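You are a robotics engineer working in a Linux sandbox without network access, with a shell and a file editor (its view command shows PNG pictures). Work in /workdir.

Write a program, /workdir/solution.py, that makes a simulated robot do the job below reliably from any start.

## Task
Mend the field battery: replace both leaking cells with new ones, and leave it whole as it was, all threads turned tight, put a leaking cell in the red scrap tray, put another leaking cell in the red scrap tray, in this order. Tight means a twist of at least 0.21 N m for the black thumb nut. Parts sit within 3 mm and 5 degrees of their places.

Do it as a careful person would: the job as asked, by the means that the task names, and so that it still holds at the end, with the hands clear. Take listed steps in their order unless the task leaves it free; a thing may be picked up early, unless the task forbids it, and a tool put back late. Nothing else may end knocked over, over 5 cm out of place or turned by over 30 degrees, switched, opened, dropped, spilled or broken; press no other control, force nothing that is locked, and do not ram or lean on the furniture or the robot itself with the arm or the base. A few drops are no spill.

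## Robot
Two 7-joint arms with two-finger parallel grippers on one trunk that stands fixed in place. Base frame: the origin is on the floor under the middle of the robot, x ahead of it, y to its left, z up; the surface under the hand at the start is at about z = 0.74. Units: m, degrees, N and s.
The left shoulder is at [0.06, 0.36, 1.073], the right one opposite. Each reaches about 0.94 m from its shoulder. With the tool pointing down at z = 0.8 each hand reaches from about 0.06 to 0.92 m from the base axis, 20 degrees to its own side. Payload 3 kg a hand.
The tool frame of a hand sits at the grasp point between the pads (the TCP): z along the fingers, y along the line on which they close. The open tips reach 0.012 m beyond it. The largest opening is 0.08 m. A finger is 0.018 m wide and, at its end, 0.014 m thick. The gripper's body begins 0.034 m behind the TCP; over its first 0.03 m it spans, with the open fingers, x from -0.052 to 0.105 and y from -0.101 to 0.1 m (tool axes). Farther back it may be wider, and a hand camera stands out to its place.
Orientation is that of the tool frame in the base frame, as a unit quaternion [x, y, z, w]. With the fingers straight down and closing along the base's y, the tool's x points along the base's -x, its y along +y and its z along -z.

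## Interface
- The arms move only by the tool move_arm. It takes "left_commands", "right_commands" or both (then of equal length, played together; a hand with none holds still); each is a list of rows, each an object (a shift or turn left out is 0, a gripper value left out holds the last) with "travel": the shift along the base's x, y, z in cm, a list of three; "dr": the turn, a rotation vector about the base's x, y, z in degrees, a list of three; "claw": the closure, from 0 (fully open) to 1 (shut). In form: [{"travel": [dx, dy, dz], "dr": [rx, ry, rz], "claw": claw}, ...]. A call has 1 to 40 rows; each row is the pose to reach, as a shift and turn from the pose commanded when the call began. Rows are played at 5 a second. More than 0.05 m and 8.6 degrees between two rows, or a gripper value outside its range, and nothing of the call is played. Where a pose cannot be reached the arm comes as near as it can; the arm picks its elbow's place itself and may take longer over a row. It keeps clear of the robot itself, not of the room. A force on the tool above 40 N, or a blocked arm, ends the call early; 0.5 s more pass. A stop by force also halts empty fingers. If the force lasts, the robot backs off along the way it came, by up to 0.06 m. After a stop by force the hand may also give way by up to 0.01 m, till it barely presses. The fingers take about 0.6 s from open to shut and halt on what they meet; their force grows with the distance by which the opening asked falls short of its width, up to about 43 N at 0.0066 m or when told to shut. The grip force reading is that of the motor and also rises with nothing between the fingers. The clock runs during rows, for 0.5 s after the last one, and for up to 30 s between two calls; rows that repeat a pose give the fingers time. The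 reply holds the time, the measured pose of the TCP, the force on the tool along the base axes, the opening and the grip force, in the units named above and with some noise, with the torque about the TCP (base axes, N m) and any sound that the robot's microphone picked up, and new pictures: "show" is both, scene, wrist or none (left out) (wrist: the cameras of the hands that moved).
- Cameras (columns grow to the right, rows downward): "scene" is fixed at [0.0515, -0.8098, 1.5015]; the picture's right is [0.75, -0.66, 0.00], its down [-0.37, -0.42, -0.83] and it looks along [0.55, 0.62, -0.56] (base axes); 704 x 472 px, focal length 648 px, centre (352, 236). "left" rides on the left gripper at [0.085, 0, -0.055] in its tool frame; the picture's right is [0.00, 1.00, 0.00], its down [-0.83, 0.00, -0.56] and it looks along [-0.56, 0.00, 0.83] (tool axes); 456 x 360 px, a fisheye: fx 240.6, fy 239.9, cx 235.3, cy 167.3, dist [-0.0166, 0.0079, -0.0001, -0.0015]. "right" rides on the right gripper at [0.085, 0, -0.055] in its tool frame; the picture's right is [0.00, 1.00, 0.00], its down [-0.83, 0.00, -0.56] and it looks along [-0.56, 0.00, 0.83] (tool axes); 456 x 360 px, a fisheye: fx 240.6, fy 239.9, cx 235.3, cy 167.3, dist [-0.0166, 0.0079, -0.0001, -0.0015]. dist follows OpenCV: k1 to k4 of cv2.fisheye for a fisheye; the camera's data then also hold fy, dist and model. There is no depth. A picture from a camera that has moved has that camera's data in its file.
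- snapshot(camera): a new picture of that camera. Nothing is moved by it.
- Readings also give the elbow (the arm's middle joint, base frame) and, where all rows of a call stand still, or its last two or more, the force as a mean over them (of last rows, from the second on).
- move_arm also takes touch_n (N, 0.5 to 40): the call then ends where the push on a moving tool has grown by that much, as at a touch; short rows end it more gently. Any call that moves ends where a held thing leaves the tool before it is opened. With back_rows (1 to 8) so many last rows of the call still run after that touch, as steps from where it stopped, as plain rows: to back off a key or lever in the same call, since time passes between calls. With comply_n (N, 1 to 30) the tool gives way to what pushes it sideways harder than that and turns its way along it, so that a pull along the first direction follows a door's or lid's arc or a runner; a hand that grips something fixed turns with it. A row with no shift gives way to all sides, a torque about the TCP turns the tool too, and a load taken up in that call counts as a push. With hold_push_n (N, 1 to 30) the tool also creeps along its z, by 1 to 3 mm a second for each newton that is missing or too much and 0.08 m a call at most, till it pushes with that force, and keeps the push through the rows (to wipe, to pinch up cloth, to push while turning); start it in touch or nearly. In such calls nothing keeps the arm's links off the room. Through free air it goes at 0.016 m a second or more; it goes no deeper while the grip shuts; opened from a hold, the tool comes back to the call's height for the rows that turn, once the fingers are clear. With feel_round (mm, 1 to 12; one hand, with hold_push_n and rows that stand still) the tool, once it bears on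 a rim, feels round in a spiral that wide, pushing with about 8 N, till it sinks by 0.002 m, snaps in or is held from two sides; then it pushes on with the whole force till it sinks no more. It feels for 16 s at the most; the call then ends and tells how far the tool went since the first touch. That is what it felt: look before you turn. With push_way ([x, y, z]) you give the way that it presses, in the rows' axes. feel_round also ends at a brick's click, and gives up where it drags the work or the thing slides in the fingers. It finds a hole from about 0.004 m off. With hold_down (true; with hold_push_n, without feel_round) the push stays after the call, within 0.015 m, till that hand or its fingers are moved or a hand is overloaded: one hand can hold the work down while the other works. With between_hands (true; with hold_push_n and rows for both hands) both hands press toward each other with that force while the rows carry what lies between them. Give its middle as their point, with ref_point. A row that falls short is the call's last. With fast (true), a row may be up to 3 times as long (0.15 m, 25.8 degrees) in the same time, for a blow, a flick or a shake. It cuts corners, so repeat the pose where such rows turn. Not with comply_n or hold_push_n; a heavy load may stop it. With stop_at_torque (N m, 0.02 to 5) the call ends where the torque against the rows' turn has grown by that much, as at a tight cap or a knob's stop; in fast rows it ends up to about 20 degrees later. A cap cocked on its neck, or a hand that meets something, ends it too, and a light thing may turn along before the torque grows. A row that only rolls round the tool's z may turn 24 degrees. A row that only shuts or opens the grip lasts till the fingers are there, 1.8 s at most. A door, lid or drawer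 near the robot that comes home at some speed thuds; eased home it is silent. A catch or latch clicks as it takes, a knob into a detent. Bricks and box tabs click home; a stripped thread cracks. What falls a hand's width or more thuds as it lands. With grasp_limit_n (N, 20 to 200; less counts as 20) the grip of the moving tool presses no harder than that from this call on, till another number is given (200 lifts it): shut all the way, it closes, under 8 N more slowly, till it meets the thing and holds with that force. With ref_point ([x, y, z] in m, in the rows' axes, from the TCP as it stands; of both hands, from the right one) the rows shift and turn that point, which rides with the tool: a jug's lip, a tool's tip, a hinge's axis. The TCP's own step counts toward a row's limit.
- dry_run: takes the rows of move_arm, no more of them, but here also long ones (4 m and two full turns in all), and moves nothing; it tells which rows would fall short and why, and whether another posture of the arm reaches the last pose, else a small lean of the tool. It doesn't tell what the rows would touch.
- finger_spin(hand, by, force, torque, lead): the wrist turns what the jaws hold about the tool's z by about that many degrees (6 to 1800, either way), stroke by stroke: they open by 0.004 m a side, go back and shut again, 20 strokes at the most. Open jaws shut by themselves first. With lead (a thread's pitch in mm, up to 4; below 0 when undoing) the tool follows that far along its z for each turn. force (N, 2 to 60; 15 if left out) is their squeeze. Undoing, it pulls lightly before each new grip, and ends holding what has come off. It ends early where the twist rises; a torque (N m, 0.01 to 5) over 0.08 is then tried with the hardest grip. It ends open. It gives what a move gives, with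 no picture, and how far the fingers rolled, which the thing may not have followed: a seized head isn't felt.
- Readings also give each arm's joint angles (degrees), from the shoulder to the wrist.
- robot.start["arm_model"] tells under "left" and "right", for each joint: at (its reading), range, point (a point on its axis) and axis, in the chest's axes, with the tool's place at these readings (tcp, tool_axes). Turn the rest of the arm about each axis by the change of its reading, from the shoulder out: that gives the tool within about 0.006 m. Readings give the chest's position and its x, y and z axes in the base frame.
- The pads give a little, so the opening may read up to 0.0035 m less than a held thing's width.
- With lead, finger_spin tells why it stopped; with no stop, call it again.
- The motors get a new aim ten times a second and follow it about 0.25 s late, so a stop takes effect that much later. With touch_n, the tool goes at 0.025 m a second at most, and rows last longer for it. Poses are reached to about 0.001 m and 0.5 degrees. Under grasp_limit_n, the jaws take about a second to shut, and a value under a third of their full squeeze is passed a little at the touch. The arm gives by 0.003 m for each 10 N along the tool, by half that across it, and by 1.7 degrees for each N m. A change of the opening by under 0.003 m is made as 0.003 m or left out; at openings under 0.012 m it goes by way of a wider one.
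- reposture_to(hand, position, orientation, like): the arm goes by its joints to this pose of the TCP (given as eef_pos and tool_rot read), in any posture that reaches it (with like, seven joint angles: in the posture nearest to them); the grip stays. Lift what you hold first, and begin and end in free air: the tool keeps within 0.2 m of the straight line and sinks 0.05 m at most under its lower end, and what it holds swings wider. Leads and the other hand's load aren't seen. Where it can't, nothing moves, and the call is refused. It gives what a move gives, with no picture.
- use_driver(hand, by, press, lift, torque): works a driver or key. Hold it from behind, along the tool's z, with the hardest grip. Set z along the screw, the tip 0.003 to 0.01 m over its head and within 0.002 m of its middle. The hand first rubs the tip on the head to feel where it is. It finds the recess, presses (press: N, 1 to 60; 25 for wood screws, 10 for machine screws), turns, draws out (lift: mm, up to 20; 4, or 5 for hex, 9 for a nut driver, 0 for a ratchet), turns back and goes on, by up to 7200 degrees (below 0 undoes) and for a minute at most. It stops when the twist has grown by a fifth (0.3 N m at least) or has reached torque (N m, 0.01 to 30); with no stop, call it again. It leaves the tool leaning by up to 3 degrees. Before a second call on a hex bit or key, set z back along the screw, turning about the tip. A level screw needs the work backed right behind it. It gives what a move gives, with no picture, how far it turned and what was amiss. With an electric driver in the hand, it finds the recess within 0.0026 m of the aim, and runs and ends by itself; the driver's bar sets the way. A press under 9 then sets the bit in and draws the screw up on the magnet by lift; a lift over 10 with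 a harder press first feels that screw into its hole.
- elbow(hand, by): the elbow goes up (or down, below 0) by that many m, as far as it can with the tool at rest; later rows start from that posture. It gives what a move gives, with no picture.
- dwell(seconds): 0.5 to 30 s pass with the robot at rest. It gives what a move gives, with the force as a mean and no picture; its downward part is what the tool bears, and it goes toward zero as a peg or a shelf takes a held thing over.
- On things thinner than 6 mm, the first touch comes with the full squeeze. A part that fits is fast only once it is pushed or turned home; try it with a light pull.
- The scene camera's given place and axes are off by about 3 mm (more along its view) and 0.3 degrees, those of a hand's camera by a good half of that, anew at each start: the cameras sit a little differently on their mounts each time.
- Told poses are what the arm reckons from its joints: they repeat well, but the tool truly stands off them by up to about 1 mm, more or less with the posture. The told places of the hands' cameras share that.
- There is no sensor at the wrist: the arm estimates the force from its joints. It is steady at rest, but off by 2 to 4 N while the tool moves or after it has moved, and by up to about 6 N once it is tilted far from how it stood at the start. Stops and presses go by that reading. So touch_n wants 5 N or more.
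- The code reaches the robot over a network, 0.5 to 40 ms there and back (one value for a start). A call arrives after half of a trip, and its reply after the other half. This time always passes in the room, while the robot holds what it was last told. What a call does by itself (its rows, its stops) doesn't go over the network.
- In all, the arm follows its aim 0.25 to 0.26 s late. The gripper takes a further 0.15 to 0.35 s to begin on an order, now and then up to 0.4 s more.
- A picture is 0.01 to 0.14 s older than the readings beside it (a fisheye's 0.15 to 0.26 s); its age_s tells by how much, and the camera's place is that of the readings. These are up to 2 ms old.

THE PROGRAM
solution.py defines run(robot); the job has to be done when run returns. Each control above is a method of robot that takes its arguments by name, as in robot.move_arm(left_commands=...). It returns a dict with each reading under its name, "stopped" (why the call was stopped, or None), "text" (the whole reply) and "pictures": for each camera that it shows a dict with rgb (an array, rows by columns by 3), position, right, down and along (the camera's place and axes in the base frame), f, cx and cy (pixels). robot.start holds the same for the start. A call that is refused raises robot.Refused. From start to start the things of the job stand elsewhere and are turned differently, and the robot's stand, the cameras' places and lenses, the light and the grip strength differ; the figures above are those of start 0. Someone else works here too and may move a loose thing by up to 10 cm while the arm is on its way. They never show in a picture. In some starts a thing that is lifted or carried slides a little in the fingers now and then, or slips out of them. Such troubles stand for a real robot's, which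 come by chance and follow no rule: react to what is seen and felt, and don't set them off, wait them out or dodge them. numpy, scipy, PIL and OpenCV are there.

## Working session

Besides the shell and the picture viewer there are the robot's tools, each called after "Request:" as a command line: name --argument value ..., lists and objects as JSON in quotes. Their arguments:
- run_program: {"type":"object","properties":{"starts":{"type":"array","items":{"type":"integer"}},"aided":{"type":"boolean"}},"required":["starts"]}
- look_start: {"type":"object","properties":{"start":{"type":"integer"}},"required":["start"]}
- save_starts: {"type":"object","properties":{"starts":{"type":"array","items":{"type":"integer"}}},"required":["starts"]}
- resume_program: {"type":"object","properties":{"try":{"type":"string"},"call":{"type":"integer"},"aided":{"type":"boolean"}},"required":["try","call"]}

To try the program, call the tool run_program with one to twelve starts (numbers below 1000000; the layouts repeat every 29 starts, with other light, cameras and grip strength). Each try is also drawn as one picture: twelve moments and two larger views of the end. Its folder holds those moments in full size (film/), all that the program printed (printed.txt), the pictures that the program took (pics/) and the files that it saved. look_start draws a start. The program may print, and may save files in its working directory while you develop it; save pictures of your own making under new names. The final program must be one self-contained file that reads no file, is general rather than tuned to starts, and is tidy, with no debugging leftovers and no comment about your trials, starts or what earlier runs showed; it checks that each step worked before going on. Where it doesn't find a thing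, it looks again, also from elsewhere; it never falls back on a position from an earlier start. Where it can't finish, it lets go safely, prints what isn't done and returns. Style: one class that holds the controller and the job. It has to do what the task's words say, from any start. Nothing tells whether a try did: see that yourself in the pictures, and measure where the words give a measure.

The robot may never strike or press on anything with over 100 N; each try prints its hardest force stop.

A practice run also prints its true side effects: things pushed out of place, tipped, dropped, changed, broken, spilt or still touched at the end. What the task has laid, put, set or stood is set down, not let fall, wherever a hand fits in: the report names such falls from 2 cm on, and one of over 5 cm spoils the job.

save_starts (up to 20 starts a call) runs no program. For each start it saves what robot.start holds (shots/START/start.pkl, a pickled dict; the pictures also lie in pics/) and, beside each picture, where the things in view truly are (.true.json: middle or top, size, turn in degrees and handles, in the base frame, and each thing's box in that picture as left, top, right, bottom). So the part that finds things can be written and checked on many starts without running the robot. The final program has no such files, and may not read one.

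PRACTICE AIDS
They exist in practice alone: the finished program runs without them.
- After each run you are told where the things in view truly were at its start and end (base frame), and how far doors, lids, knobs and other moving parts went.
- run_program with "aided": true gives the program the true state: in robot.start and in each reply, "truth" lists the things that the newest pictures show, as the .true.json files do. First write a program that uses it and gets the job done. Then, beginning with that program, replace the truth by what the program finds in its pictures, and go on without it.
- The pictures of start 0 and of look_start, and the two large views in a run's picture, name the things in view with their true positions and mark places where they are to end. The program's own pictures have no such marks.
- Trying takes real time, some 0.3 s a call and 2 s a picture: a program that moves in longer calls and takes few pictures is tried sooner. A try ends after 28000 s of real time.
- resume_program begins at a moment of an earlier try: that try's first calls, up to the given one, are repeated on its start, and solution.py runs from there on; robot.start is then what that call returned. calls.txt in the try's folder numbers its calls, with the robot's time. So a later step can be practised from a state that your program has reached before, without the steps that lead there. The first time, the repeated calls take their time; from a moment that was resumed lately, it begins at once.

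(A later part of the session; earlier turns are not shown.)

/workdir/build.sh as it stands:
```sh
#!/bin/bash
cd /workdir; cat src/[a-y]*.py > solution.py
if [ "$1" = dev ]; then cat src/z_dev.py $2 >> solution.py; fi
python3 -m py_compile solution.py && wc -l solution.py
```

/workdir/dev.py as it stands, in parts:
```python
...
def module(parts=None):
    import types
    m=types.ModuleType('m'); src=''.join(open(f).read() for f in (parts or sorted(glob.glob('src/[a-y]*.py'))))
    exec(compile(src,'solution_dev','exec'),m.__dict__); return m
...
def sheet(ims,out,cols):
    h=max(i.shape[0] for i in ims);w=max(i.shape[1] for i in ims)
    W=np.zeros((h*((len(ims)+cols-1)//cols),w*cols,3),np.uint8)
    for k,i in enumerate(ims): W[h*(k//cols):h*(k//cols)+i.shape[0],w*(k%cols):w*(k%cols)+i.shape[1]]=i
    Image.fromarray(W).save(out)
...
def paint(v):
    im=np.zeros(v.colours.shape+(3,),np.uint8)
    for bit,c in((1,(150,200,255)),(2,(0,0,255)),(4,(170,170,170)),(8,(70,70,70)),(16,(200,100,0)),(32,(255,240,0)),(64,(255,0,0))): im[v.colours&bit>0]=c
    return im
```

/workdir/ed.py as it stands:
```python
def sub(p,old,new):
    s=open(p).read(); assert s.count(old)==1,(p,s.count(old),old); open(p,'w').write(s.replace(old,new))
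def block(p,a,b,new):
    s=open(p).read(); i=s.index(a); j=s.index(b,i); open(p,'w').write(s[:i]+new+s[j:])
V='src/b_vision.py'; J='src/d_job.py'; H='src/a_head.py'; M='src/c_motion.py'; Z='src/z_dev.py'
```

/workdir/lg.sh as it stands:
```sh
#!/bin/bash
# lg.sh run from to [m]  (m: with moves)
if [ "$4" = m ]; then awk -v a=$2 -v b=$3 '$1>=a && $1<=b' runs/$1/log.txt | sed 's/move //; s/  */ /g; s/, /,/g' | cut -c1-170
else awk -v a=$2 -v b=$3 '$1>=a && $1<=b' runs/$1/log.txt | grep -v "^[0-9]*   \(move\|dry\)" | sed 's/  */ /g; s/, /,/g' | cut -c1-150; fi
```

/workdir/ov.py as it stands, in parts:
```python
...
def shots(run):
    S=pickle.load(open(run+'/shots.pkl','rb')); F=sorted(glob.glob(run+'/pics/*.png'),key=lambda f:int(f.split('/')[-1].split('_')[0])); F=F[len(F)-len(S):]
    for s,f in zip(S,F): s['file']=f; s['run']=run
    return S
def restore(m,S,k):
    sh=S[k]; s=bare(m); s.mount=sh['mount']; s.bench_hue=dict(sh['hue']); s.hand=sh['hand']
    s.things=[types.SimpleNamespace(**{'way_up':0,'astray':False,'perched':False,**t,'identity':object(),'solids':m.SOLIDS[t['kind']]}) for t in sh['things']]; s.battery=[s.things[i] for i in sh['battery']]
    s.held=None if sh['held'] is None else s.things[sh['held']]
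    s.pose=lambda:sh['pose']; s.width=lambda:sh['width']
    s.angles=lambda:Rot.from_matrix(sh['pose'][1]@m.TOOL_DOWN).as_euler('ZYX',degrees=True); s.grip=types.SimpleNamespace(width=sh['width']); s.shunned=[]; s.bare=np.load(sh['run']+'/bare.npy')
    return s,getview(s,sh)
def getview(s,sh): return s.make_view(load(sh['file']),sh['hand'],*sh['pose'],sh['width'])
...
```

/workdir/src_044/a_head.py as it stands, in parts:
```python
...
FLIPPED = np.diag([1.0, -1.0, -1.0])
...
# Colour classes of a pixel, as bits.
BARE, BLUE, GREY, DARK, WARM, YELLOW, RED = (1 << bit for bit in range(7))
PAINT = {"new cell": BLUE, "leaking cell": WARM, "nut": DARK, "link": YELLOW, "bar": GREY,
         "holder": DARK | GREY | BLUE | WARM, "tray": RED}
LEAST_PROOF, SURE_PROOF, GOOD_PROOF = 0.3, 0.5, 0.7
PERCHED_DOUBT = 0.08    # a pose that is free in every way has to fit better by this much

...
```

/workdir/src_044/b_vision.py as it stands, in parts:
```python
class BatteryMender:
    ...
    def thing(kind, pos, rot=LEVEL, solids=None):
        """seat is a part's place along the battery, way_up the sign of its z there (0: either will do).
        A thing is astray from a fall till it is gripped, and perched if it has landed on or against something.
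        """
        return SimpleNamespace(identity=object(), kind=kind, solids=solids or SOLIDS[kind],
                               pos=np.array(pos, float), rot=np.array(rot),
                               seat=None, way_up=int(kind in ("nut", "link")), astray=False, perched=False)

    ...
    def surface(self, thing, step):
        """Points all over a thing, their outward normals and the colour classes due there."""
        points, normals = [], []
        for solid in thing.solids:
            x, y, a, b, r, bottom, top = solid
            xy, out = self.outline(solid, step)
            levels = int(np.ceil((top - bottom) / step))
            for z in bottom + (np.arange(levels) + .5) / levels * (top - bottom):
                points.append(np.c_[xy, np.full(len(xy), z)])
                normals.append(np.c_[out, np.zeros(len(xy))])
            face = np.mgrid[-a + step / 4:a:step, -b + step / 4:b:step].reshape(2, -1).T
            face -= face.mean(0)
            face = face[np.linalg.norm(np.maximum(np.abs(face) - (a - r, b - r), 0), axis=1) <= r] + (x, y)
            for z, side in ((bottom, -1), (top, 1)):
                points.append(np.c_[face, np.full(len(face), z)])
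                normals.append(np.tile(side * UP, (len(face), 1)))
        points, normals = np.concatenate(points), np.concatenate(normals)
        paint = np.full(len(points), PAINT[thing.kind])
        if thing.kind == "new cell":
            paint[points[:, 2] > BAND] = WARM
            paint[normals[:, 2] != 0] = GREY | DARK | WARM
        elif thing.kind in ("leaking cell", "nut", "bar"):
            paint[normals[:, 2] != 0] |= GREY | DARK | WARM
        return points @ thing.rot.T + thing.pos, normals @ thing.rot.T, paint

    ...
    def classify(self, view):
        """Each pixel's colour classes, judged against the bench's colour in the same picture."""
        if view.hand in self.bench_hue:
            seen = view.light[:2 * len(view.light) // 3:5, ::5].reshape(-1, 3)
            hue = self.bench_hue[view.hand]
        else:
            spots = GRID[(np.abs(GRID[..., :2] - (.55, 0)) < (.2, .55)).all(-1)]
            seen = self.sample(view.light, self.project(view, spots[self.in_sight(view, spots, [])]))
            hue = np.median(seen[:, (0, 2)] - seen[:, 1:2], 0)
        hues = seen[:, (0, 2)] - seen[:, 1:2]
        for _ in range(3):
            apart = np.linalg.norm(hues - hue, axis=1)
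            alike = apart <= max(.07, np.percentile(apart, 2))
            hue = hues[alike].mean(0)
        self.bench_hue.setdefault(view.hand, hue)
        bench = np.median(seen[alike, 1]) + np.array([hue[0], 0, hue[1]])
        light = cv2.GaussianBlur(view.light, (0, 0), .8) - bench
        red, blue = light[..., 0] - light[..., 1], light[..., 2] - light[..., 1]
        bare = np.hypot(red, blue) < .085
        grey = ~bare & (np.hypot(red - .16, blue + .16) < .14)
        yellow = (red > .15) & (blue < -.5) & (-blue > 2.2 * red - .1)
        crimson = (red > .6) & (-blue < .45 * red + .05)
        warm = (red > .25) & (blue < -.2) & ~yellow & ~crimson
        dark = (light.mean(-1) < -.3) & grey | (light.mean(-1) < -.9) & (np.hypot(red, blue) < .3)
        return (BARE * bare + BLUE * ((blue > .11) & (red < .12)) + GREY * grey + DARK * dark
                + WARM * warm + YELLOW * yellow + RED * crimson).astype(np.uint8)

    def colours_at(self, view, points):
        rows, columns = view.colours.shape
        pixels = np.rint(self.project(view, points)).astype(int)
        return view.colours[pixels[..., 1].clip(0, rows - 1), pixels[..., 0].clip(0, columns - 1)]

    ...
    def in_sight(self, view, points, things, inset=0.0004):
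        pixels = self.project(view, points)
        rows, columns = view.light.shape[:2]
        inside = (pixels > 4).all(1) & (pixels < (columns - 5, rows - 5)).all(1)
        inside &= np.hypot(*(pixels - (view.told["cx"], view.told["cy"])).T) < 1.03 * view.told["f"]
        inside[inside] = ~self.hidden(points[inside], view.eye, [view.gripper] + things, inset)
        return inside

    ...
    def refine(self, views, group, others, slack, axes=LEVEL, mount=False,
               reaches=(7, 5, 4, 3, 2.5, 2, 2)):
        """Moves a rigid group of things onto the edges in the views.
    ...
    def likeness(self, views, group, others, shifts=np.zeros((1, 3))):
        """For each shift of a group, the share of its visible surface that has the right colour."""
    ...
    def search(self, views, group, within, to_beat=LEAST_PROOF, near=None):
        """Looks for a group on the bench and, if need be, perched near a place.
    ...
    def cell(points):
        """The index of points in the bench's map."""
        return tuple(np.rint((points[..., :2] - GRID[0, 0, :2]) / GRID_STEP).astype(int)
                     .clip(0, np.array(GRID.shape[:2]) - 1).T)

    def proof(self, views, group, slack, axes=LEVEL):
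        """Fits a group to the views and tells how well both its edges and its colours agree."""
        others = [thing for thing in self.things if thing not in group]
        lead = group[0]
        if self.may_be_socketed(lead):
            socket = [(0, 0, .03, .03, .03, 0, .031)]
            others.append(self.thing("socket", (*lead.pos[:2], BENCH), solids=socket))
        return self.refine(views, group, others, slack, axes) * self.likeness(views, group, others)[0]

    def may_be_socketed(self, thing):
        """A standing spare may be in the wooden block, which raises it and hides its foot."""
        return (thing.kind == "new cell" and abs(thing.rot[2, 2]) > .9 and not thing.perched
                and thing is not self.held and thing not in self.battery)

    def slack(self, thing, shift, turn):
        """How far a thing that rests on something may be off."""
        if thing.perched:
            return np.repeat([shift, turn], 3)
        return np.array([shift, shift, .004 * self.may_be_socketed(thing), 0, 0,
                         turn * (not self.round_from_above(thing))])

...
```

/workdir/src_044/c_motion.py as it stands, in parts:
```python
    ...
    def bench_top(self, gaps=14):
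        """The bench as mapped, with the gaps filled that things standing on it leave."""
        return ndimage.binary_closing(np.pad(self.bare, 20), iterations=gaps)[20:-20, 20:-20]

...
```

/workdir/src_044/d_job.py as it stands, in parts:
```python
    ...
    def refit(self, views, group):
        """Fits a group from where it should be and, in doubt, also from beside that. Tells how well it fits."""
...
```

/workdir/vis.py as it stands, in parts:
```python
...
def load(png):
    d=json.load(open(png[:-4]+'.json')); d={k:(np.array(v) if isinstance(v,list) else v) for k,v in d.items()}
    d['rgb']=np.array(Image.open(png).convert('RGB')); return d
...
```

View /workdir/v/a.png

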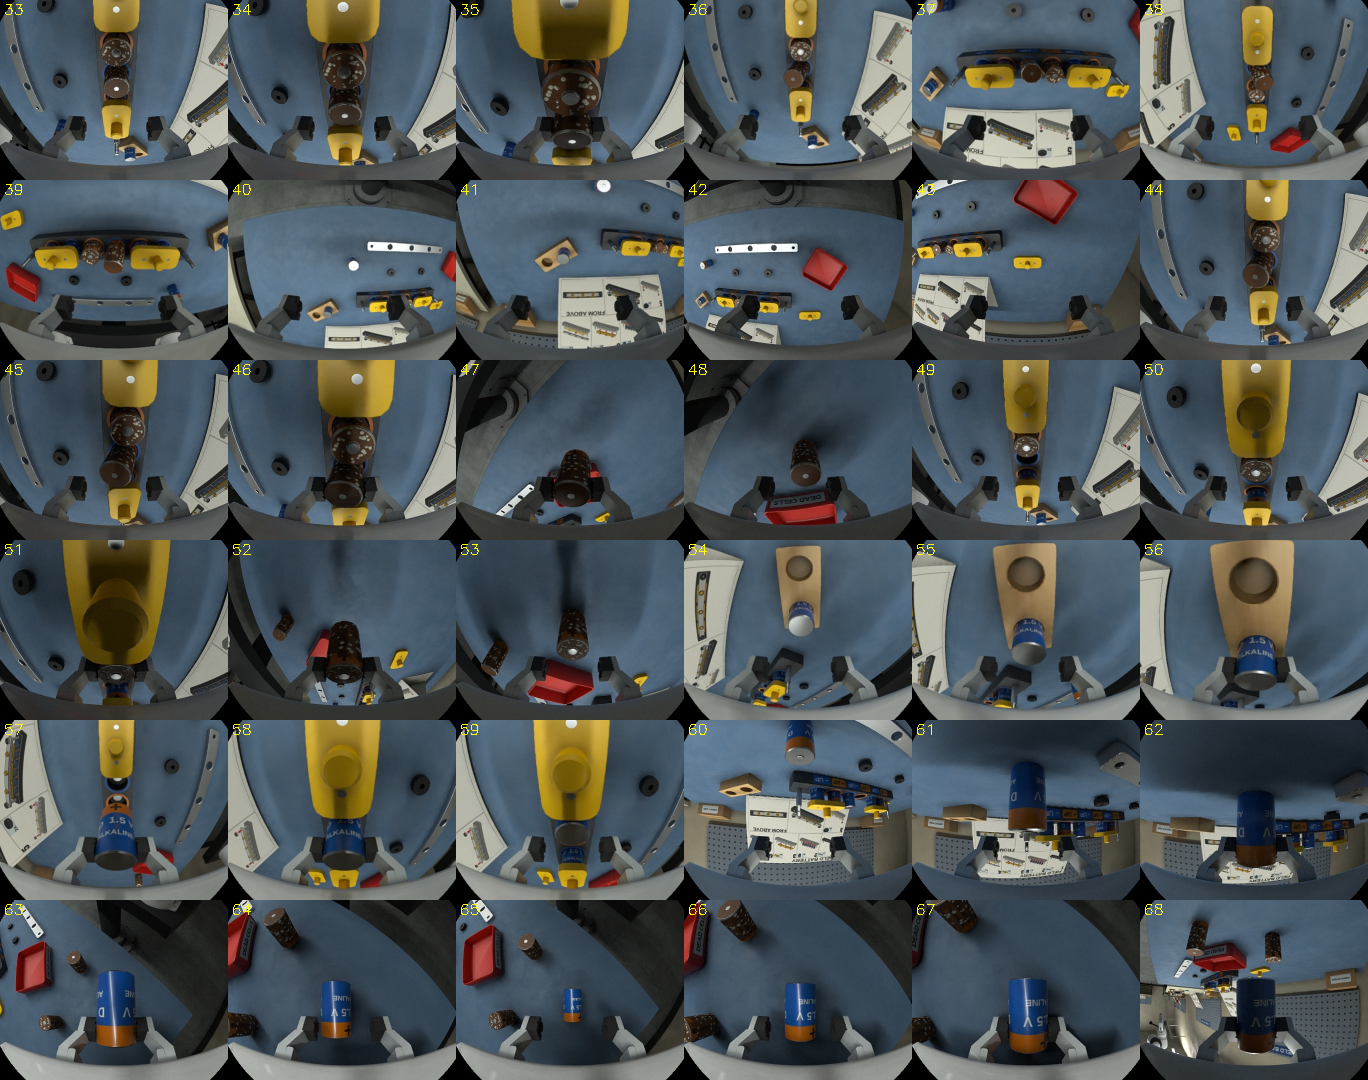

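```bash
cd /workdir && python3 - <<'E'
import glob,re
n=0
for f in sorted(glob.glob('runs/0[34]*/log.txt')):
    for l in open(f):
        m=re.match(r'(\d+) +(fit|search) new cell (?:True |False )?(\d\.\d\d).* up (-?\d\.\d+).*err (\[.*?\]) tilt (\d+)',l)
        if m:
            n+=1; up=float(m[4]); tilt=int(m[6])
            if abs(up)>.8 and (tilt<30 or tilt>150) and (up>0)!=(tilt<30) and max(map(abs,eval(m[5])))<12: print(f[5:-8],l.strip()[:150])
print(n)
E
cat vis.py | head -20; cat runs/046_start83/pics/$(ls runs/046_start83/pics | grep json | sed -n 10p) | head -c 900; ls runs/046_start83/pics | grep png | sed -n 1,12p | tr '\n' ' '
```

```text
039_start21 84   fit new cell 0.07 at [0.5023, -0.0942, 0.7697] h0.0 up 1.0 moved [-0.5, 2.0, 0.2] err [6.3, -10.2, -0.3] tilt 180
041_start36 13 search new cell True 0.71 [0.4684, -0.3029, 0.7717] up -1.00 err [1.4, 0.1, 1.7] tilt 0 1.7s
041_start36 220   fit new cell 0.80 at [0.4669, -0.3035, 0.7687] h0.0 up -1.0 moved [-1.4, -0.7, -3.0] err [-0.1, -0.5, -1.3] tilt 0
041_start36 262   fit new cell 1.00 at [0.467, -0.3033, 0.7684] h0.0 up -1.0 moved [0.0, 0.3, -0.3] err [-0.0, -0.3, -1.6] tilt 0
041_start36 355   fit new cell 0.61 at [0.4666, -0.3028, 0.7683] h0.0 up -1.0 moved [-0.3, 0.4, -0.1] err [-0.4, 0.2, -1.7] tilt 0
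041_start36 358   fit new cell 0.42 at [0.4666, -0.3033, 0.7689] h0.0 up -1.0 moved [-0.0, -0.5, 0.5] err [-0.4, -0.3, -1.1] tilt 0
043_start58 13 search new cell True 0.78 [0.5918, -0.2371, 0.7711] up -1.00 err [-1.2, 0.9, 1.1] tilt 0 1.3s
043_start58 276   fit new cell 0.74 at [0.5916, -0.237, 0.7673] h0.0 up -1.0 moved [-0.2, 0.1, -3.8] err [-1.4, 1.0, -2.7] tilt 0
043_start58 279   fit new cell 0.66 at [0.591, -0.2371, 0.7632] h0.0 up -1.0 moved [-0.6, -0.1, -4.1] err [-2.0, 0.9, -6.8] tilt 0
043_start58 282   fit new cell 0.55 at [0.5904, -0.2377, 0.7633] h-0.0 up -1.0 moved [-0.5, -0.1, 0.1] err [-2.6, 0.3, -7.7] tilt 0
754
import numpy as np, cv2, json, pickle
from PIL import Image
def load(png):
    d=json.load(open(png[:-4]+'.json')); d={k:(np.array(v) if isinstance(v,list) else v) for k,v in d.items()}
    d['rgb']=np.array(Image.open(png).convert('RGB')); return d
def project(p,X):
    X=np.asarray(X,float); R=np.array([p['right'],p['down'],p['along']])
    c=(X-p['position'])@R.T
    if p.get('model')=='fisheye':
        r=np.hypot(c[...,0],c[...,1])+1e-12; th=np.arctan2(r,c[...,2]); k=p['dist']; t2=th*th
        d=th*(1+t2*(k[0]+t2*(k[1]+t2*(k[2]+t2*k[3]))))/r
        return np.stack([p['cx']+p['f']*d*c[...,0],p['cy']+p['fy']*d*c[...,1]],-1)
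    z=np.maximum(c[...,2],1e-6)
    return np.stack([p['cx']+p['f']*c[...,0]/z,p['cy']+p['f']*c[...,1]/z],-1)
def topdown(p,z,x0,x1,y0,y1,res):
    xs=np.arange(x1,x0,-res); ys=np.arange(y1,y0,-res)
    X,Y=np.meshgrid(xs,ys,indexing='ij')
    uv=project(p,np.stack([X,Y,np.full_like(X,z)],-1)).astype(np.float32)
    return cv2.remap(p['rgb'],uv[...,0],uv[...,1],cv2.INTER_LINEAR)
{"position": [0.6027, 0.1094, 0.9302], "right": [-0.0007, 1.0, 0.0051], "down": [0.8241, -0.0024, 0.5664], "along": [0.5664, 0.0046, -0.8241], "f": 240.6, "cx": 235.3, "cy": 167.3, "fy": 239.9, "dist": [-0.0166, 0.0079, -0.0001, -0.0015], "model": "fisheye", "age_s": 0.226}000_left.png 000_right.png 000_scene.png 006_right.png 008_right.png 013_left.png 015_left.png 018_left.png 020_left.png 022_left.png 025_left.png 027_left.png 
```

```bash
cd /workdir && ./lg.sh 043_start58 0 13; ./lg.sh 043_start58 245 345
```

```text
0 take_stock [None] t0.0
5 look #0
7 look #1
11 look #2
13 look #3
13 search holder True 0.62 [0.6842,-0.0999,0.74] up 1.00 2.5s
13 search tray True 0.55 [0.6623,0.2052,0.76] up 1.00 err [-2.7,1.2,0.0] tilt 0 0.5s
13 search new cell True 0.78 [0.5918,-0.2371,0.7711] up -1.00 err [-1.2,0.9,1.1] tilt 0 1.3s
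13 search new cell True 0.63 [0.7816,-0.2534,0.7733] up -1.00 err [0.6,-0.4,-2.7] tilt 180 0.8s
13 read_cells [left] t17.4
246 look #42
246 fit leaking cell 0.78 at [0.5446,0.2878,0.7705] h0.4 up 1.0 moved [0.5,0.4,0.0] err [-0.4,-0.2,0.5] tilt 0
248 take new cell [right] t424.9
249 grasp [0.0,0.0,22.0] [135.0,0.0,0.0] w0.0328 o0.057 gap 0.010 easy True merit 0.060 0.2s
252 look #43
252 fit new cell 0.71 at [0.7803,-0.2526,0.7755] h0.0 up -1.0 moved [-1.3,0.7,2.2] err [-0.7,0.4,-0.5] tilt 180
255 look #44
255 fit new cell 0.80 at [0.7802,-0.2528,0.7754] h0.0 up -1.0 moved [-0.1,-0.2,-0.1] err [-0.8,0.2,-0.6] tilt 180
258 look #45
258 fit new cell 0.69 at [0.7797,-0.2529,0.7761] h-0.0 up -1.0 moved [-0.4,0.0,0.8] err [-1.3,1.1,-0.9] tilt 180
260 seat new cell [right] t440.0
262 look #46
262 grip new cell 0.58 [-0.4,0.7,21.6] pitch 0.0 tilt 0.1 err [-0.2,1.0,0.0] tilt 180
262 fit holder 0.79 at [0.6836,-0.0983,0.74] h89.5 up 1.0 moved [-0.3,0.8,0.0] 
265 look #47
265 grip new cell 0.54 [-0.4,0.7,21.5] pitch 0.0 tilt 0.1 err [-0.6,1.2,-0.4] tilt 180
265 fit holder 0.81 at [0.6841,-0.0994,0.74] h89.4 up 1.0 moved [0.5,-1.0,0.0] 
270 look #48
270 fit holder 0.84 at [0.6843,-0.0987,0.74] h89.5 up 1.0 moved [0.2,0.6,0.0] 
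270 fit new cell 0.53 at [0.6841,-0.1219,0.7783] h-46.0 up -1.0 moved [-0.0,-0.2,0.0] err [0.1,1.1,0.3] tilt 180
270 take new cell [right] t454.8
272 grasp [0.0,0.0,22.0] [165.0,45.0,0.0] w0.0328 o0.057 gap 0.026 easy False merit -0.050 3.1s
276 look #49
276 fit new cell 0.74 at [0.5916,-0.237,0.7673] h0.0 up -1.0 moved [-0.2,0.1,-3.8] err [-1.4,1.0,-2.7] tilt 0
279 look #50
279 fit new cell 0.66 at [0.591,-0.2371,0.7632] h0.0 up -1.0 moved [-0.6,-0.1,-4.1] err [-2.0,0.9,-6.8] tilt 0
282 look #51
282 fit new cell 0.55 at [0.5904,-0.2377,0.7633] h-0.0 up -1.0 moved [-0.5,-0.1,0.1] err [-2.6,0.3,-7.7] tilt 0
284 park new cell [right] t475.4
288 look #52
288 grip new cell 0.73 [-15.9,0.5,15.2] pitch -34.0 tilt 101.2 err [-0.2,7.3,0.6] tilt 79
293 look #53
293 fit new cell 0.20 at [0.5898,-0.5112,0.7565] h177.0 up 0.0 moved [-2.1,-0.2,0.0] err [4.8,7.8,0.5] tilt 90
293 search new cell True 0.57 [0.585,-0.4995,0.7565] up 0.00 err [0.0,19.5,0.5] tilt 90 0.3s
293 take new cell [right] t489.8
295 grasp [0.0,14.0,2.0] [89.0,30.0,0.0] w0.0328 o0.057 gap 0.022 easy False merit 0.041 0.5s
298 look #54
298 fit new cell 0.31 at [0.5854,-0.5007,0.7565] h179.3 up 0.0 moved [0.3,-1.2,0.0] err [0.4,18.3,0.5] tilt 90
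298 search new cell True 0.66 [0.5852,-0.5187,0.7565] up 0.00 err [0.2,0.3,0.5] tilt 90 0.2s
299 grasp [-0.0,-14.0,2.0] [90.0,-30.0,0.0] w0.0328 o0.057 gap 0.071 easy False merit 0.050 0.4s
302 look #55
302 fit new cell 0.52 at [0.5846,-0.5194,0.7565] h-0.4 up 0.0 moved [-0.6,-0.7,0.0] err [-0.4,-0.4,0.5] tilt 90
302 search new cell False 0.51 [0.5846,-0.5194,0.7565] up 0.00 err [-0.4,-0.4,0.5] tilt 90 0.3s
305 look #56
305 fit new cell 0.44 at [0.5847,-0.5192,0.7565] h-0.4 up 0.0 moved [0.1,0.2,0.0] err [-0.3,-0.2,0.5] tilt 90
305 search new cell False 0.35 [0.5847,-0.5192,0.7565] up 0.00 err [-0.3,-0.2,0.5] tilt 90 0.1s
308 look #57
308 fit new cell 0.73 at [0.5847,-0.5189,0.7565] h-0.9 up 0.0 moved [-0.3,0.3,0.0] err [-0.3,0.1,0.5] tilt 90
310 park new cell [right] t511.5
314 look #58
314 grip new cell 0.87 [-12.0,0.6,8.6] pitch 54.8 tilt 5.3 err [0.7,0.5,-0.3] tilt 6
319 look #59
319 fit new cell 0.62 at [0.5956,-0.5125,0.772] h-89.8 up 1.0 moved [3.5,0.2,-1.0] err [0.6,0.5,2.0] tilt 0
319 take new cell [right] t526.0
321 grasp [0.0,0.0,22.0] [60.0,0.0,0.0] w0.0328 o0.057 gap 0.049 easy True merit 0.079 0.1s
324 look #60
324 fit new cell 0.80 at [0.5949,-0.5124,0.7702] h-89.8 up 1.0 moved [-0.7,0.1,-1.9] err [-0.1,0.6,0.2] tilt 0
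327 look #61
327 fit new cell 0.84 at [0.5948,-0.5119,0.7705] h-89.8 up 1.0 moved [-0.0,0.4,0.4] err [-0.2,1.1,0.5] tilt 0
330 look #62
330 fit new cell 0.79 at [0.5948,-0.5117,0.7706] h-89.8 up 1.0 moved [-0.3,0.4,0.1] err [-0.2,1.3,-0.4] tilt 0
332 seat new cell [right] t542.7
334 look #63
334 grip new cell 0.70 [-0.4,0.3,21.7] pitch 0.0 tilt 0.1 err [-0.6,1.5,0.0] tilt 0
334 fit holder 0.85 at [0.6845,-0.0996,0.74] h89.4 up 1.0 moved [0.3,-0.9,0.0] 
337 look #64
337 grip new cell 0.71 [-0.4,0.5,22.1] pitch 0.0 tilt 0.1 err [-1.0,1.5,-0.2] tilt 0
337 fit holder 0.89 at [0.6837,-0.0989,0.74] h89.6 up 1.0 moved [-0.9,0.7,0.0] 
342 look #65
342 fit holder 0.76 at [0.6841,-0.0982,0.74] h89.6 up 1.0 moved [0.4,0.7,0.0] 
342 fit new cell 0.82 at [0.6846,-0.0749,0.7783] h-60.3 up 1.0 moved [0.4,0.4,0.0] err [-0.4,2.1,0.3] tilt 0
342 take link [right] t558.8
344 grasp [0.0,0.0,7.0] [90.0,0.0,0.0] w0.0418 o0.066 gap 0.019 easy True merit 0.075 0.1s
```

```bash
cd /workdir && python3 - <<'E'
from ed import *
sub(V,'''        return self.refine(views, group, others, slack, axes) * self.likeness(views, group, others)[0]
''','''        share = self.refine(views, group, others, slack, axes)
        if lead.kind == "new cell" and self.band_votes(views, lead, others) < -LEAST_VOTES:
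            lead.rot = lead.rot @ FLIPPED
        return share * self.likeness(views, group, others)[0]

    def band_votes(self, views, cell, others):
        """By how many points on its side the views show a new cell's orange band at its plus end, not its other."""
        points, normals, _ = self.surface(cell, .003)
        along = (points - cell.pos) @ cell.rot[:, 2]
        at_ends, votes = np.abs(np.abs(along) - .02) < .005, 0
        for view in views:
            rays = (view.eye - points) / np.linalg.norm(view.eye - points, axis=1, keepdims=True)
            index = np.flatnonzero(at_ends & ((rays * normals).sum(1) > .3))
            index = index[self.in_sight(view, points[index], others)]
            colours = self.colours_at(view, points[index])
            votes += np.sign(along[index]) @ (np.sign(colours & WARM).astype(int) - np.sign(colours & BLUE))
        return votes
''')
sub(H,'''PERCHED_DOUBT =''','''LEAST_VOTES = 10        # points that have to speak for turning a cell's model end for end
PERCHED_DOUBT =''')
E
cat > t20.py <<'E'
# votes for the TRUE orientation of every new cell outside the battery, in every logged picture that was fitted to it
from ov import *
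import sys
m=module(); m.LEAST_VOTES=1e9
out=[]
for run in sorted(glob.glob('runs/04[0135]_start*'))[int(sys.argv[1])::2]:
    try: L=open(run+'/log.txt').read().split('\n'); S=shots(run)
    except Exception: continue
    k=None
    for l in L:
        if 'look #' in l: k=int(l.split('#')[1]); n=l.split()[0]; cnt=0
        mm=re.match(r'(\d+)   (fit|grip) new cell (\d\.\d\d) (?:at )?(\[.*?\]).*err (\[.*?\]) tilt (\d+)',l)
        if not mm or mm[1]!=n or max(map(abs,eval(mm[5])))>9 or float(mm[3])<.3: continue
        s,v=restore(m,S,k)
        if mm[2]=='grip': t=s.held
        else:
            C=[t for t in s.things if t.kind=='new cell']; t=min(C,key=lambda t:np.linalg.norm(t.pos-eval(mm[4])))
            if np.linalg.norm(t.pos-eval(mm[4]))>.02: continue
        if t is None or np.linalg.norm(t.pos-v.eye)>.3: continue
        tilt=int(mm[6])
        if mm[2]=='fit': t.pos=np.array(eval(mm[4]))
        if abs(t.rot[2,2])>.5 and abs(tilt-90)>30 and (t.rot[2,2]>0)!=(tilt<90): t.rot=t.rot@m.FLIPPED
        others=[o for o in s.things if o is not t]
        if s.may_be_socketed(t): others.append(s.thing("socket",(*t.pos[:2],m.BENCH),solids=[(0,0,.03,.03,.03,0,.031)]))
        out.append((s.band_votes([v],t,others),run[5:],k,'held' if t is s.held else 'seated' if t in s.battery else 'lying' if abs(t.rot[2,2])<.5 else 'up' if t.rot[2,2]>0 else 'down'))
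pickle.dump(out,open(f'/tmp/t20_{sys.argv[1]}.pkl','wb'))
E
(python3 t20.py 0 & python3 t20.py 1; wait) 2>&1 | tail; python3 - <<'E'
import pickle,numpy as np
O=pickle.load(open('/tmp/t20_0.pkl','rb'))+pickle.load(open('/tmp/t20_1.pkl','rb'))
for k in sorted({o[3] for o in O}):
    v=sorted(o for o in O if o[3]==k); print(k,len(v),np.percentile([o[0] for o in v],[0,5,25,50,100]),[(int(o[0]),o[1],o[2]) for o in v[:5]])
E
```

```text
down 78 [ 16.    47.85  57.    69.   126.  ] [(16, '043_start53', 62), (42, '041_start35', 62), (47, '041_start36', 65), (47, '041_start37', 54), (48, '043_start55', 56)]
held 109 [  0.  73.  79. 137. 156.] [(0, '041_start32', 123), (0, '041_start36', 87), (0, '043_start58', 52), (0, '043_start58', 58), (68, '043_start53', 66)]
lying 13 [  0.   0.   0.  84. 181.] [(0, '041_start32', 121), (0, '041_start32', 122), (0, '041_start36', 85), (0, '041_start36', 86), (0, '043_start58', 56)]
seated 54 [ 0.    1.65  4.   13.   84.  ] [(0, '043_start52', 59), (0, '043_start57', 59), (1, '045_start57', 59), (2, '043_start54', 48), (2, '045_start50', 48)]
up 116 [  0.     9.75  62.75  78.   128.  ] [(0, '041_start32', 124), (0, '041_start36', 88), (0, '043_start58', 49), (0, '043_start58', 50), (0, '043_start58', 51)]
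```

```bash
cd /workdir && python3 ov.py runs/043_start58 v/a.png 4 0.75 49r 50r 51r 52r 49c 50c 51c 52c 56r 58r 60r 61r 56c 58c 60c 61c
```

```text
(no output)
```

View /workdir/v/a.png

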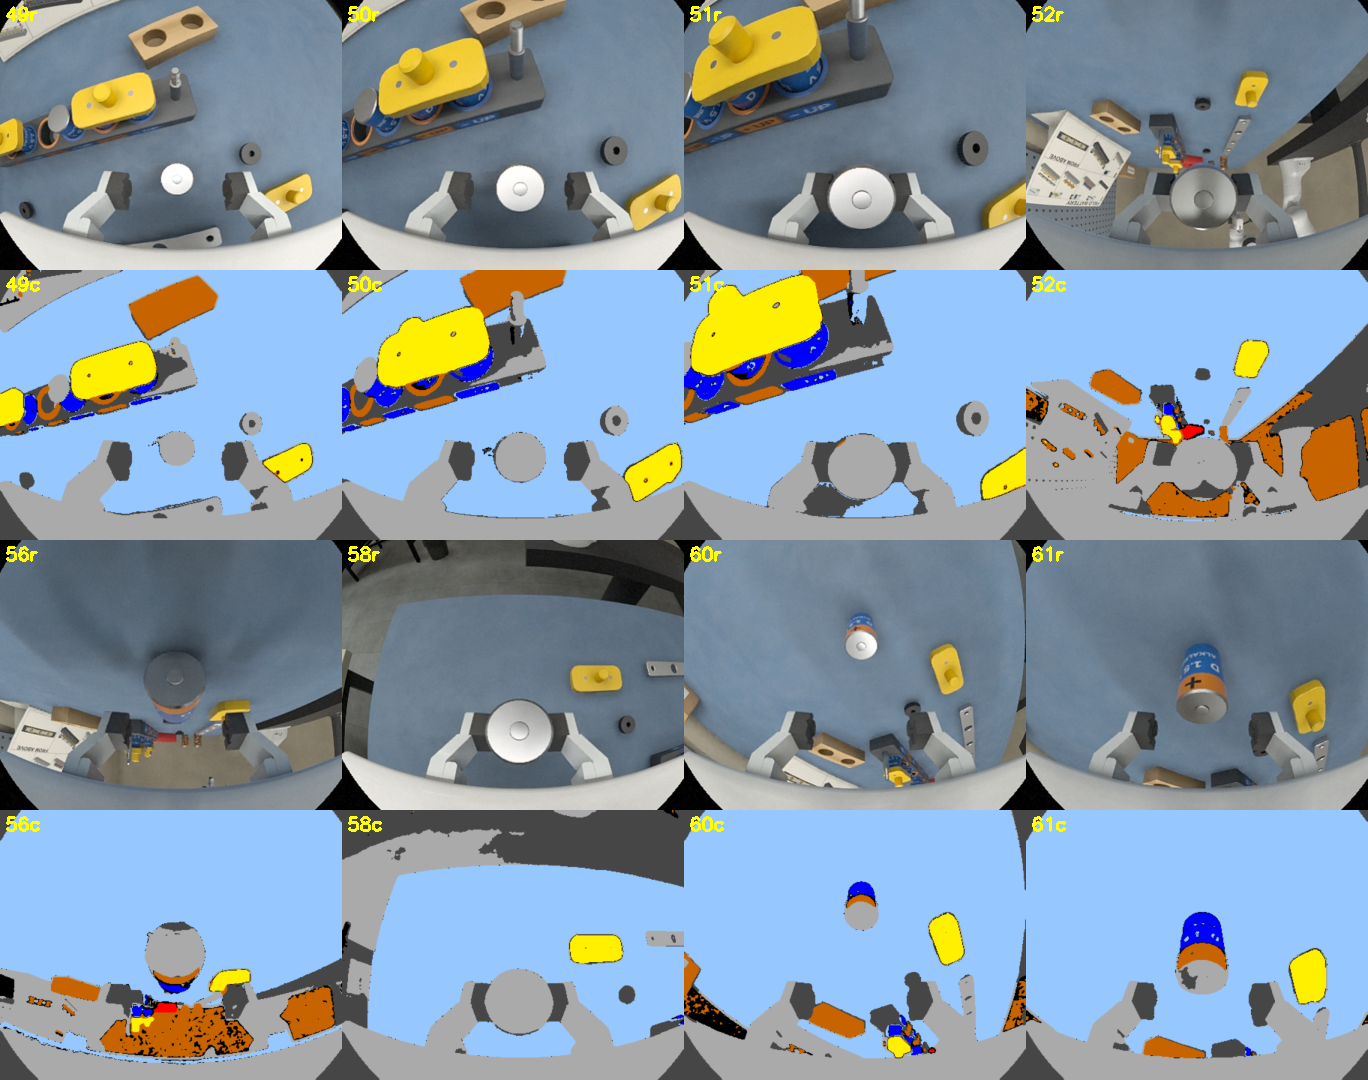

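```bash
cd /workdir && cat > t21.py <<'E'
# first survey again, for every logged run: orientation of the spares and the votes for it
from ov import *
import sys,types
m=module()
runs=sorted(glob.glob('runs/04[0135]_start*')+glob.glob('runs/03[6-9]_start*'))
seen=set()
runs=[r for r in runs if not (r.split('start')[1] in seen or seen.add(r.split('start')[1]))]
for run in runs[int(sys.argv[1])::2]:
    try: S=shots(run); s,_=restore(m,S,4)
    except Exception: continue
    if len(s.things)<15: continue
    s.bench_hue={}; s.mount={h:np.zeros(6) for h in m.SIDES}
    V=[getview(s,S[k]) for k in range(4)]
    s.things=[t for t in s.things if t in s.battery or t.kind!='new cell']
    T=[x for k in range(4) for x in S[k]['truth'] or [] if x['name']=='blue dry cell' and 'centre' in x]
    if not T: continue
    out=[]
    for _ in range(2):
        t=s.thing('new cell',(0,0,0)); ok=s.search(V,[t],s.bench_top()); s.things.append(t)
        x=min(T,key=lambda x:np.linalg.norm(x['centre']-t.pos))
        others=[o for o in s.things if o is not t]+[s.thing("socket",(*t.pos[:2],m.BENCH),solids=[(0,0,.03,.03,.03,0,.031)])]
        good=(t.rot[2,2]>.9 and x['tilt']<30) or (t.rot[2,2]<-.9 and x['tilt']>150)
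        out.append(f"{'ok ' if good and ok else 'BAD'} {x['tilt']:3} d{np.linalg.norm(x['centre']-t.pos)*1000:.0f} v{s.band_votes(V,t,others)}")
    print(run[5:],' | '.join(out),flush=True)
E
(python3 t21.py 0 & python3 t21.py 1; wait) 2>&1 | sort
```

```text
036_start25 ok    0 d3 v71.0 | ok  180 d8 v176.0
036_start26 ok    0 d1 v250.0 | ok  180 d3 v118.0
036_start27 ok  180 d3 v75.0 | ok    0 d2 v145.0
036_start28 ok    0 d2 v334.0 | ok  180 d3 v115.0
036_start30 ok    0 d2 v134.0 | ok  180 d4 v58.0
036_start31 ok    0 d2 v206.0 | ok  180 d2 v65.0
039_start21 ok    0 d2 v275.0 | BAD  90 d1 v281.0
041_start32 ok  180 d2 v67.0 | ok    0 d1 v171.0
041_start33 ok  180 d3 v51.0 | ok    0 d3 v119.0
041_start34 ok    0 d6 v113.0 | ok  180 d2 v185.0
041_start35 ok  180 d2 v68.0 | ok    0 d3 v120.0
041_start36 ok    0 d2 v75.0 | ok  180 d6 v189.0
041_start37 ok    0 d3 v239.0 | ok  180 d4 v62.0
041_start38 ok    0 d4 v197.0 | ok  180 d5 v187.0
041_start39 ok    0 d3 v109.0 | ok  180 d13 v58.0
043_start43 ok    0 d3 v290.0 | ok  180 d7 v98.0
043_start44 ok    0 d1 v259.0 | ok  180 d2 v210.0
043_start49 ok  180 d1 v54.0 | ok    0 d2 v123.0
043_start50 ok    0 d2 v90.0 | ok  180 d3 v219.0
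043_start52 ok    0 d2 v79.0 | ok  180 d1 v224.0
043_start53 ok    0 d3 v246.0 | ok  180 d4 v67.0
043_start54 ok    0 d2 v88.0 | ok  180 d4 v155.0
043_start55 ok    0 d4 v218.0 | ok  180 d5 v73.0
043_start56 ok    0 d3 v129.0 | ok  180 d3 v61.0
043_start57 ok    0 d3 v325.0 | ok  180 d2 v112.0
043_start58 ok    0 d2 v98.0 | ok  180 d3 v179.0
043_start59 ok    0 d2 v114.0 | ok  180 d3 v65.0
045_start60 ok  180 d2 v58.0 | ok    0 d1 v189.0
045_start61 ok  180 d3 v58.0 | ok    0 d3 v178.0
045_start67 ok    0 d1 v212.0 | ok  180 d5 v223.0
```

```bash
cd /workdir && python3 - <<'E'
from ed import *
sub(V,'''(np.sign(colours & WARM).astype(int) - np.sign(colours & BLUE))''','''(1.0 * (colours & WARM > 0) - (colours & BLUE > 0))''')
E
cat > t22.py <<'E'
# proofs of seated parts in check_battery, split into edges and colours
from ov import *
import sys
m=module(); out=[]
for run in sorted(glob.glob('runs/04[0135]_start*'))[int(sys.argv[1])::2]:
    try: L=open(run+'/log.txt').read().split('\n'); S=shots(run)
    except Exception: continue
    for i,l in enumerate(L[:-2]):
        if 'look #' not in l or 'fit holder' not in L[i+1]: continue
        mm=re.match(r'(\d+)   fit (.*?) (\d\.\d\d) at (\[.*?\]).*err (\[.*?\]) tilt (\d+)',L[i+2])
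        if not mm or max(map(abs,eval(mm[5])))>5: continue
        k=int(l.split('#')[1])
        if float(mm[3])>.5: out.append((float(mm[3]),mm[2],run[5:],k,None,None)); continue
        s,v=restore(m,S,k); s.refit([v],s.battery)
        t=min((t for t in s.things if t.kind==mm[2]),key=lambda t:np.linalg.norm(t.pos-eval(mm[4])))
        o=[x for x in s.things if x is not t]
        e=s.refine([v],[t],o,s.slack(t,.001,.7)); c=s.likeness([v],[t],o)[0]
        out.append((float(mm[3]),mm[2],run[5:],k,round(e,2),round(float(c),2)))
pickle.dump(out,open(f'/tmp/t22_{sys.argv[1]}.pkl','wb'))
E
(python3 t22.py 0 & python3 t22.py 1; wait) 2>&1 | tail; python3 - <<'E'
import pickle,numpy as np
O=pickle.load(open('/tmp/t22_0.pkl','rb'))+pickle.load(open('/tmp/t22_1.pkl','rb'))
for k in sorted({o[1] for o in O}):
    v=sorted((o for o in O if o[1]==k),key=lambda o:o[0]); print(k,len(v),np.percentile([o[0] for o in v],[0,5,25,50]))
    for o in v[:7]:
        if o[0]<.5: print('   ',o)
E
```

```text
bar 79 [0.68  0.729 0.835 0.93 ]
leaking cell 181 [0.5  0.61 0.72 0.79]
link 84 [0.58   0.65   0.7275 0.845 ]
new cell 52 [0.28   0.4305 0.565  0.665 ]
    (0.28, 'new cell', '043_start57', 48, 0.77, 0.36)
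    (0.33, 'new cell', '043_start54', 48, 0.76, 0.43)
    (0.37, 'new cell', '045_start67', 48, 0.85, 0.44)
    (0.48, 'new cell', '045_start61', 48, 0.82, 0.58)
nut 338 [0.48 0.75 0.85 0.9 ]
    (0.48, 'nut', '041_start37', 28, 1.0, 0.96)
tray 4 [0.51  0.51  0.51  0.535]
```

```bash
cd /workdir && python3 - <<'E'
from ov import *
m=module(); ims=[[],[]]
for run,k in (('043_start57',48),('043_start54',48),('045_start67',48),('045_start61',48)):
    S=shots('runs/'+run); s,v=restore(m,S,k)
    ims[0].append(cv2.resize(v.told['rgb'][130:300,160:310],None,fx=2,fy=2)); ims[1].append(cv2.resize(paint(v)[130:300,160:310],None,fx=2,fy=2,interpolation=0))
sheet(ims[0]+ims[1],'v/a.png',4)
E
```

```text
(no output)
```

View /workdir/v/a.png

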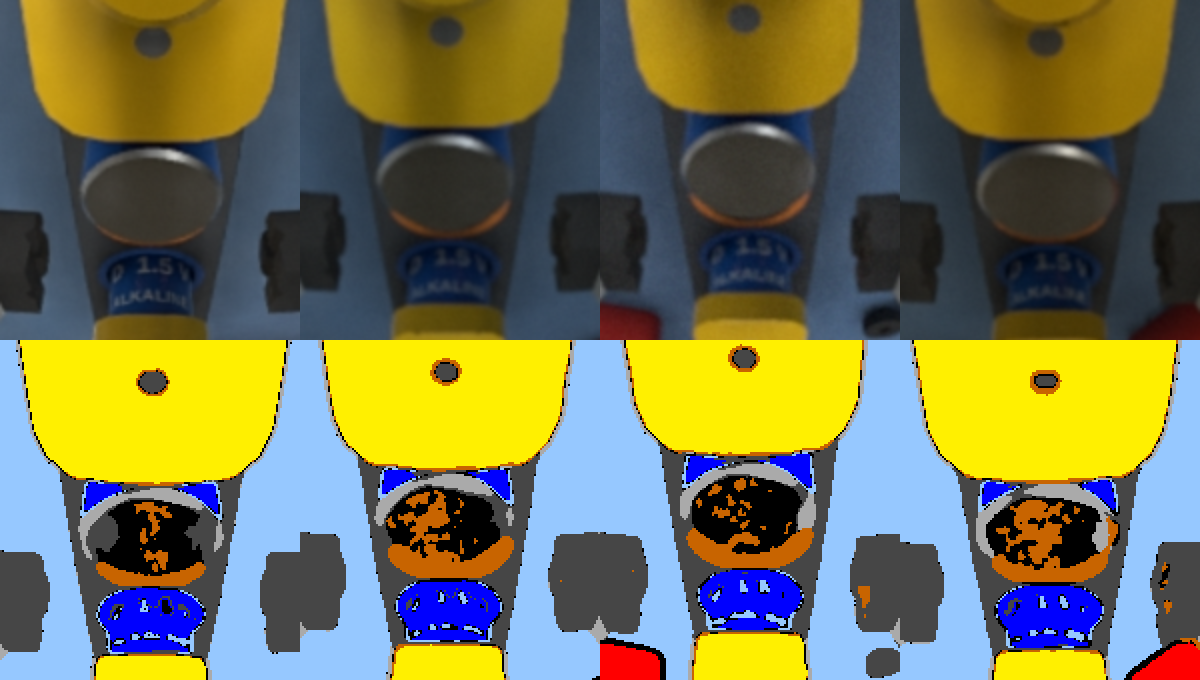

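```bash
cd /workdir && python3 - <<'E'
from ed import *
sub(H,'''BARE, BLUE, GREY, DARK, WARM, YELLOW, RED = (1 << bit for bit in range(7))
''','''BARE, BLUE, GREY, DARK, TAN, WARM, YELLOW, RED = (1 << bit for bit in range(8))
MIRRORED = GREY | DARK | TAN | WARM     # what a shiny face may show
''')
sub(V,'paint[normals[:, 2] != 0] = GREY | DARK | WARM','paint[normals[:, 2] != 0] = MIRRORED')
sub(V,'paint[normals[:, 2] != 0] |= GREY | DARK | WARM','paint[normals[:, 2] != 0] |= MIRRORED')
sub(V,'''        dark = (light.mean(-1) < -.3)''','''        tan = (red > .1) & (blue < -.1) & ~(grey | warm | yellow | crimson)
        dark = (light.mean(-1) < -.3)''')
sub(V,'''                + WARM * warm + YELLOW''','''                + TAN * tan + WARM * warm + YELLOW''')
sub('dev.py',"(16,(200,100,0)),(32,(255,240,0)),(64,(255,0,0))","(16,(190,160,120)),(32,(200,100,0)),(64,(255,240,0)),(128,(255,0,0))")
E
(python3 t22.py 0 & python3 t22.py 1; wait) 2>&1 | tail; python3 - <<'E'
import pickle,numpy as np
O=pickle.load(open('/tmp/t22_0.pkl','rb'))+pickle.load(open('/tmp/t22_1.pkl','rb'))
for o in sorted(o for o in O if o[4]): print('   ',o)
E
(python3 t21.py 0 & python3 t21.py 1; wait) 2>&1 | sort | grep -c "ok .*| ok"; sed -n 40,60p t15.py
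```

```text
    (0.28, 'new cell', '043_start57', 48, 0.77, 0.86)
    (0.33, 'new cell', '043_start54', 48, 0.76, 0.83)
    (0.37, 'new cell', '045_start67', 48, 0.85, 0.92)
    (0.48, 'new cell', '045_start61', 48, 0.82, 0.91)
    (0.48, 'nut', '041_start37', 28, 1.0, 0.96)
    (0.5, 'new cell', '043_start56', 48, 0.87, 0.88)
29
        S,s=case(run,a,b); V=[getview(s,S[j]) for j in range(a,b+1)]; t=s.things[k]; s.held=None
        if t in s.battery: s.battery.remove(t)
        s.things.remove(t); s.proof(s.nearest_views(V,s.battery[0].pos),s.battery,s.slack(s.battery[0],.003,3)); s.things.append(t)
        seated=s.fit_in_seat(t,V); ok=seated or s.search(V,[t],s.around(t.pos,.6),near=t.pos)
        e=np.linalg.norm(cen(t)-c)*1000; p=s.proof(s.nearest_views(V,t.pos),[t],np.zeros(6)); tl=np.degrees(np.arccos(np.clip(t.rot[2,2],-1,1)))
        dt=abs(tl-tilt) if kind in('nut','link','new cell') else min(abs(tl-tilt),abs(180-tl-tilt))
        good=ok and e<5 and dt<12; bad+=not good
        if not good or 'v' in sys.argv[2:]: print(run[5:],kind,a,b,c,tilt,'seated'*seated,ok,f'e{e:.0f} tilt {tl:.0f} p{p:.2f}',flush=True)
    print(len(C),'bad',bad,round(time.time()-t0))
```

```bash
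cd /workdir && sed -i "s#sorted(glob.glob('src/\[a-y\]\*.py'))#sorted(glob.glob(__import__('os').environ.get('SRC','src')+'/[a-y]*.py'))#" dev.py && python3 t15.py list && nproc && (SRC=src_044 python3 t15.py run all > /tmp/old.txt 2>&1 & python3 t15.py run all > /tmp/new.txt 2>&1; wait); echo OLD; cat /tmp/old.txt; echo NEW; cat /tmp/new.txt
```

```text
98 26
2
OLD
024_start15 new cell 46 53 [0.779, -0.125, 0.77] 0  True e57 tilt 90 p0.58
041_start35 nut 16 23 [0.415, -0.097, 0.748] 180  False e182 tilt 0 p0.06
041_start37 nut 21 28 [0.579, 0.099, 0.748] 0  True e5 tilt 0 p0.39
041_start37 new cell 64 71 [0.683, 0.027, 0.778] 0  False e79 tilt 0 p0.01
041_start37 new cell 98 105 [0.691, 0.036, 0.794] 19  True e6 tilt 18 p0.45
041_start37 new cell 162 169 [0.763, 0.258, 0.77] 0  False e29 tilt 0 p0.02
041_start37 link 201 208 [0.687, 0.01, 0.819] 0  True e9 tilt 1 p0.52
98 bad 7 388
NEW
024_start15 new cell 46 53 [0.779, -0.125, 0.77] 0  True e58 tilt 90 p0.58
041_start35 nut 16 23 [0.415, -0.097, 0.748] 180  False e182 tilt 0 p0.06
041_start37 nut 21 28 [0.579, 0.099, 0.748] 0  True e5 tilt 180 p0.31
041_start37 new cell 64 71 [0.683, 0.027, 0.778] 0  False e79 tilt 0 p0.01
041_start37 new cell 98 105 [0.691, 0.036, 0.794] 19  True e8 tilt 13 p0.44
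041_start37 new cell 162 169 [0.763, 0.258, 0.77] 0  False e29 tilt 180 p0.01
041_start37 link 201 208 [0.687, 0.01, 0.819] 0  True e9 tilt 1 p0.52
98 bad 7 388
```

```bash
cd /workdir && ./build.sh && awk 'length>120' solution.py | wc -l && diff solution_044.py solution.py; ls runs | tail -3
```

```text
1582 solution.py
0
105c105,106
< BARE, BLUE, GREY, DARK, WARM, YELLOW, RED = (1 << bit for bit in range(7))
---
> BARE, BLUE, GREY, DARK, TAN, WARM, YELLOW, RED = (1 << bit for bit in range(8))
> MIRRORED = GREY | DARK | TAN | WARM     # what a shiny face may show
108a110
> LEAST_VOTES = 10        # points that have to speak for turning a cell's model end for end
218c220
<             paint[normals[:, 2] != 0] = GREY | DARK | WARM
---
>             paint[normals[:, 2] != 0] = MIRRORED
220c222
<             paint[normals[:, 2] != 0] |= GREY | DARK | WARM
---
>             paint[normals[:, 2] != 0] |= MIRRORED
289a292
>         tan = (red > .1) & (blue < -.1) & ~(grey | warm | yellow | crimson)
292c295
<                 + WARM * warm + YELLOW * yellow + RED * crimson).astype(np.uint8)
---
>                 + TAN * tan + WARM * warm + YELLOW * yellow + RED * crimson).astype(np.uint8)
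581c584,600
<         return self.refine(views, group, others, slack, axes) * self.likeness(views, group, others)[0]
---
>         share = self.refine(views, group, others, slack, axes)
>         if lead.kind == "new cell" and self.band_votes(views, lead, others) < -LEAST_VOTES:
>             lead.rot = lead.rot @ FLIPPED
>         return share * self.likeness(views, group, others)[0]
> 
>     def band_votes(self, views, cell, others):
>         """By how many points on its side the views show a new cell's orange band at its plus end, not its other."""
>         points, normals, _ = self.surface(cell, .003)
>         along = (points - cell.pos) @ cell.rot[:, 2]
>         at_ends, votes = np.abs(np.abs(along) - .02) < .005, 0
>         for view in views:
>             rays = (view.eye - points) / np.linalg.norm(view.eye - points, axis=1, keepdims=True)
>             index = np.flatnonzero(at_ends & ((rays * normals).sum(1) > .3))
>             index = index[self.in_sight(view, points[index], others)]
>             colours = self.colours_at(view, points[index])
>             votes += np.sign(along[index]) @ (1.0 * (colours & WARM > 0) - (colours & BLUE > 0))
>         return votes
046_start81
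046_start82
046_start83
```

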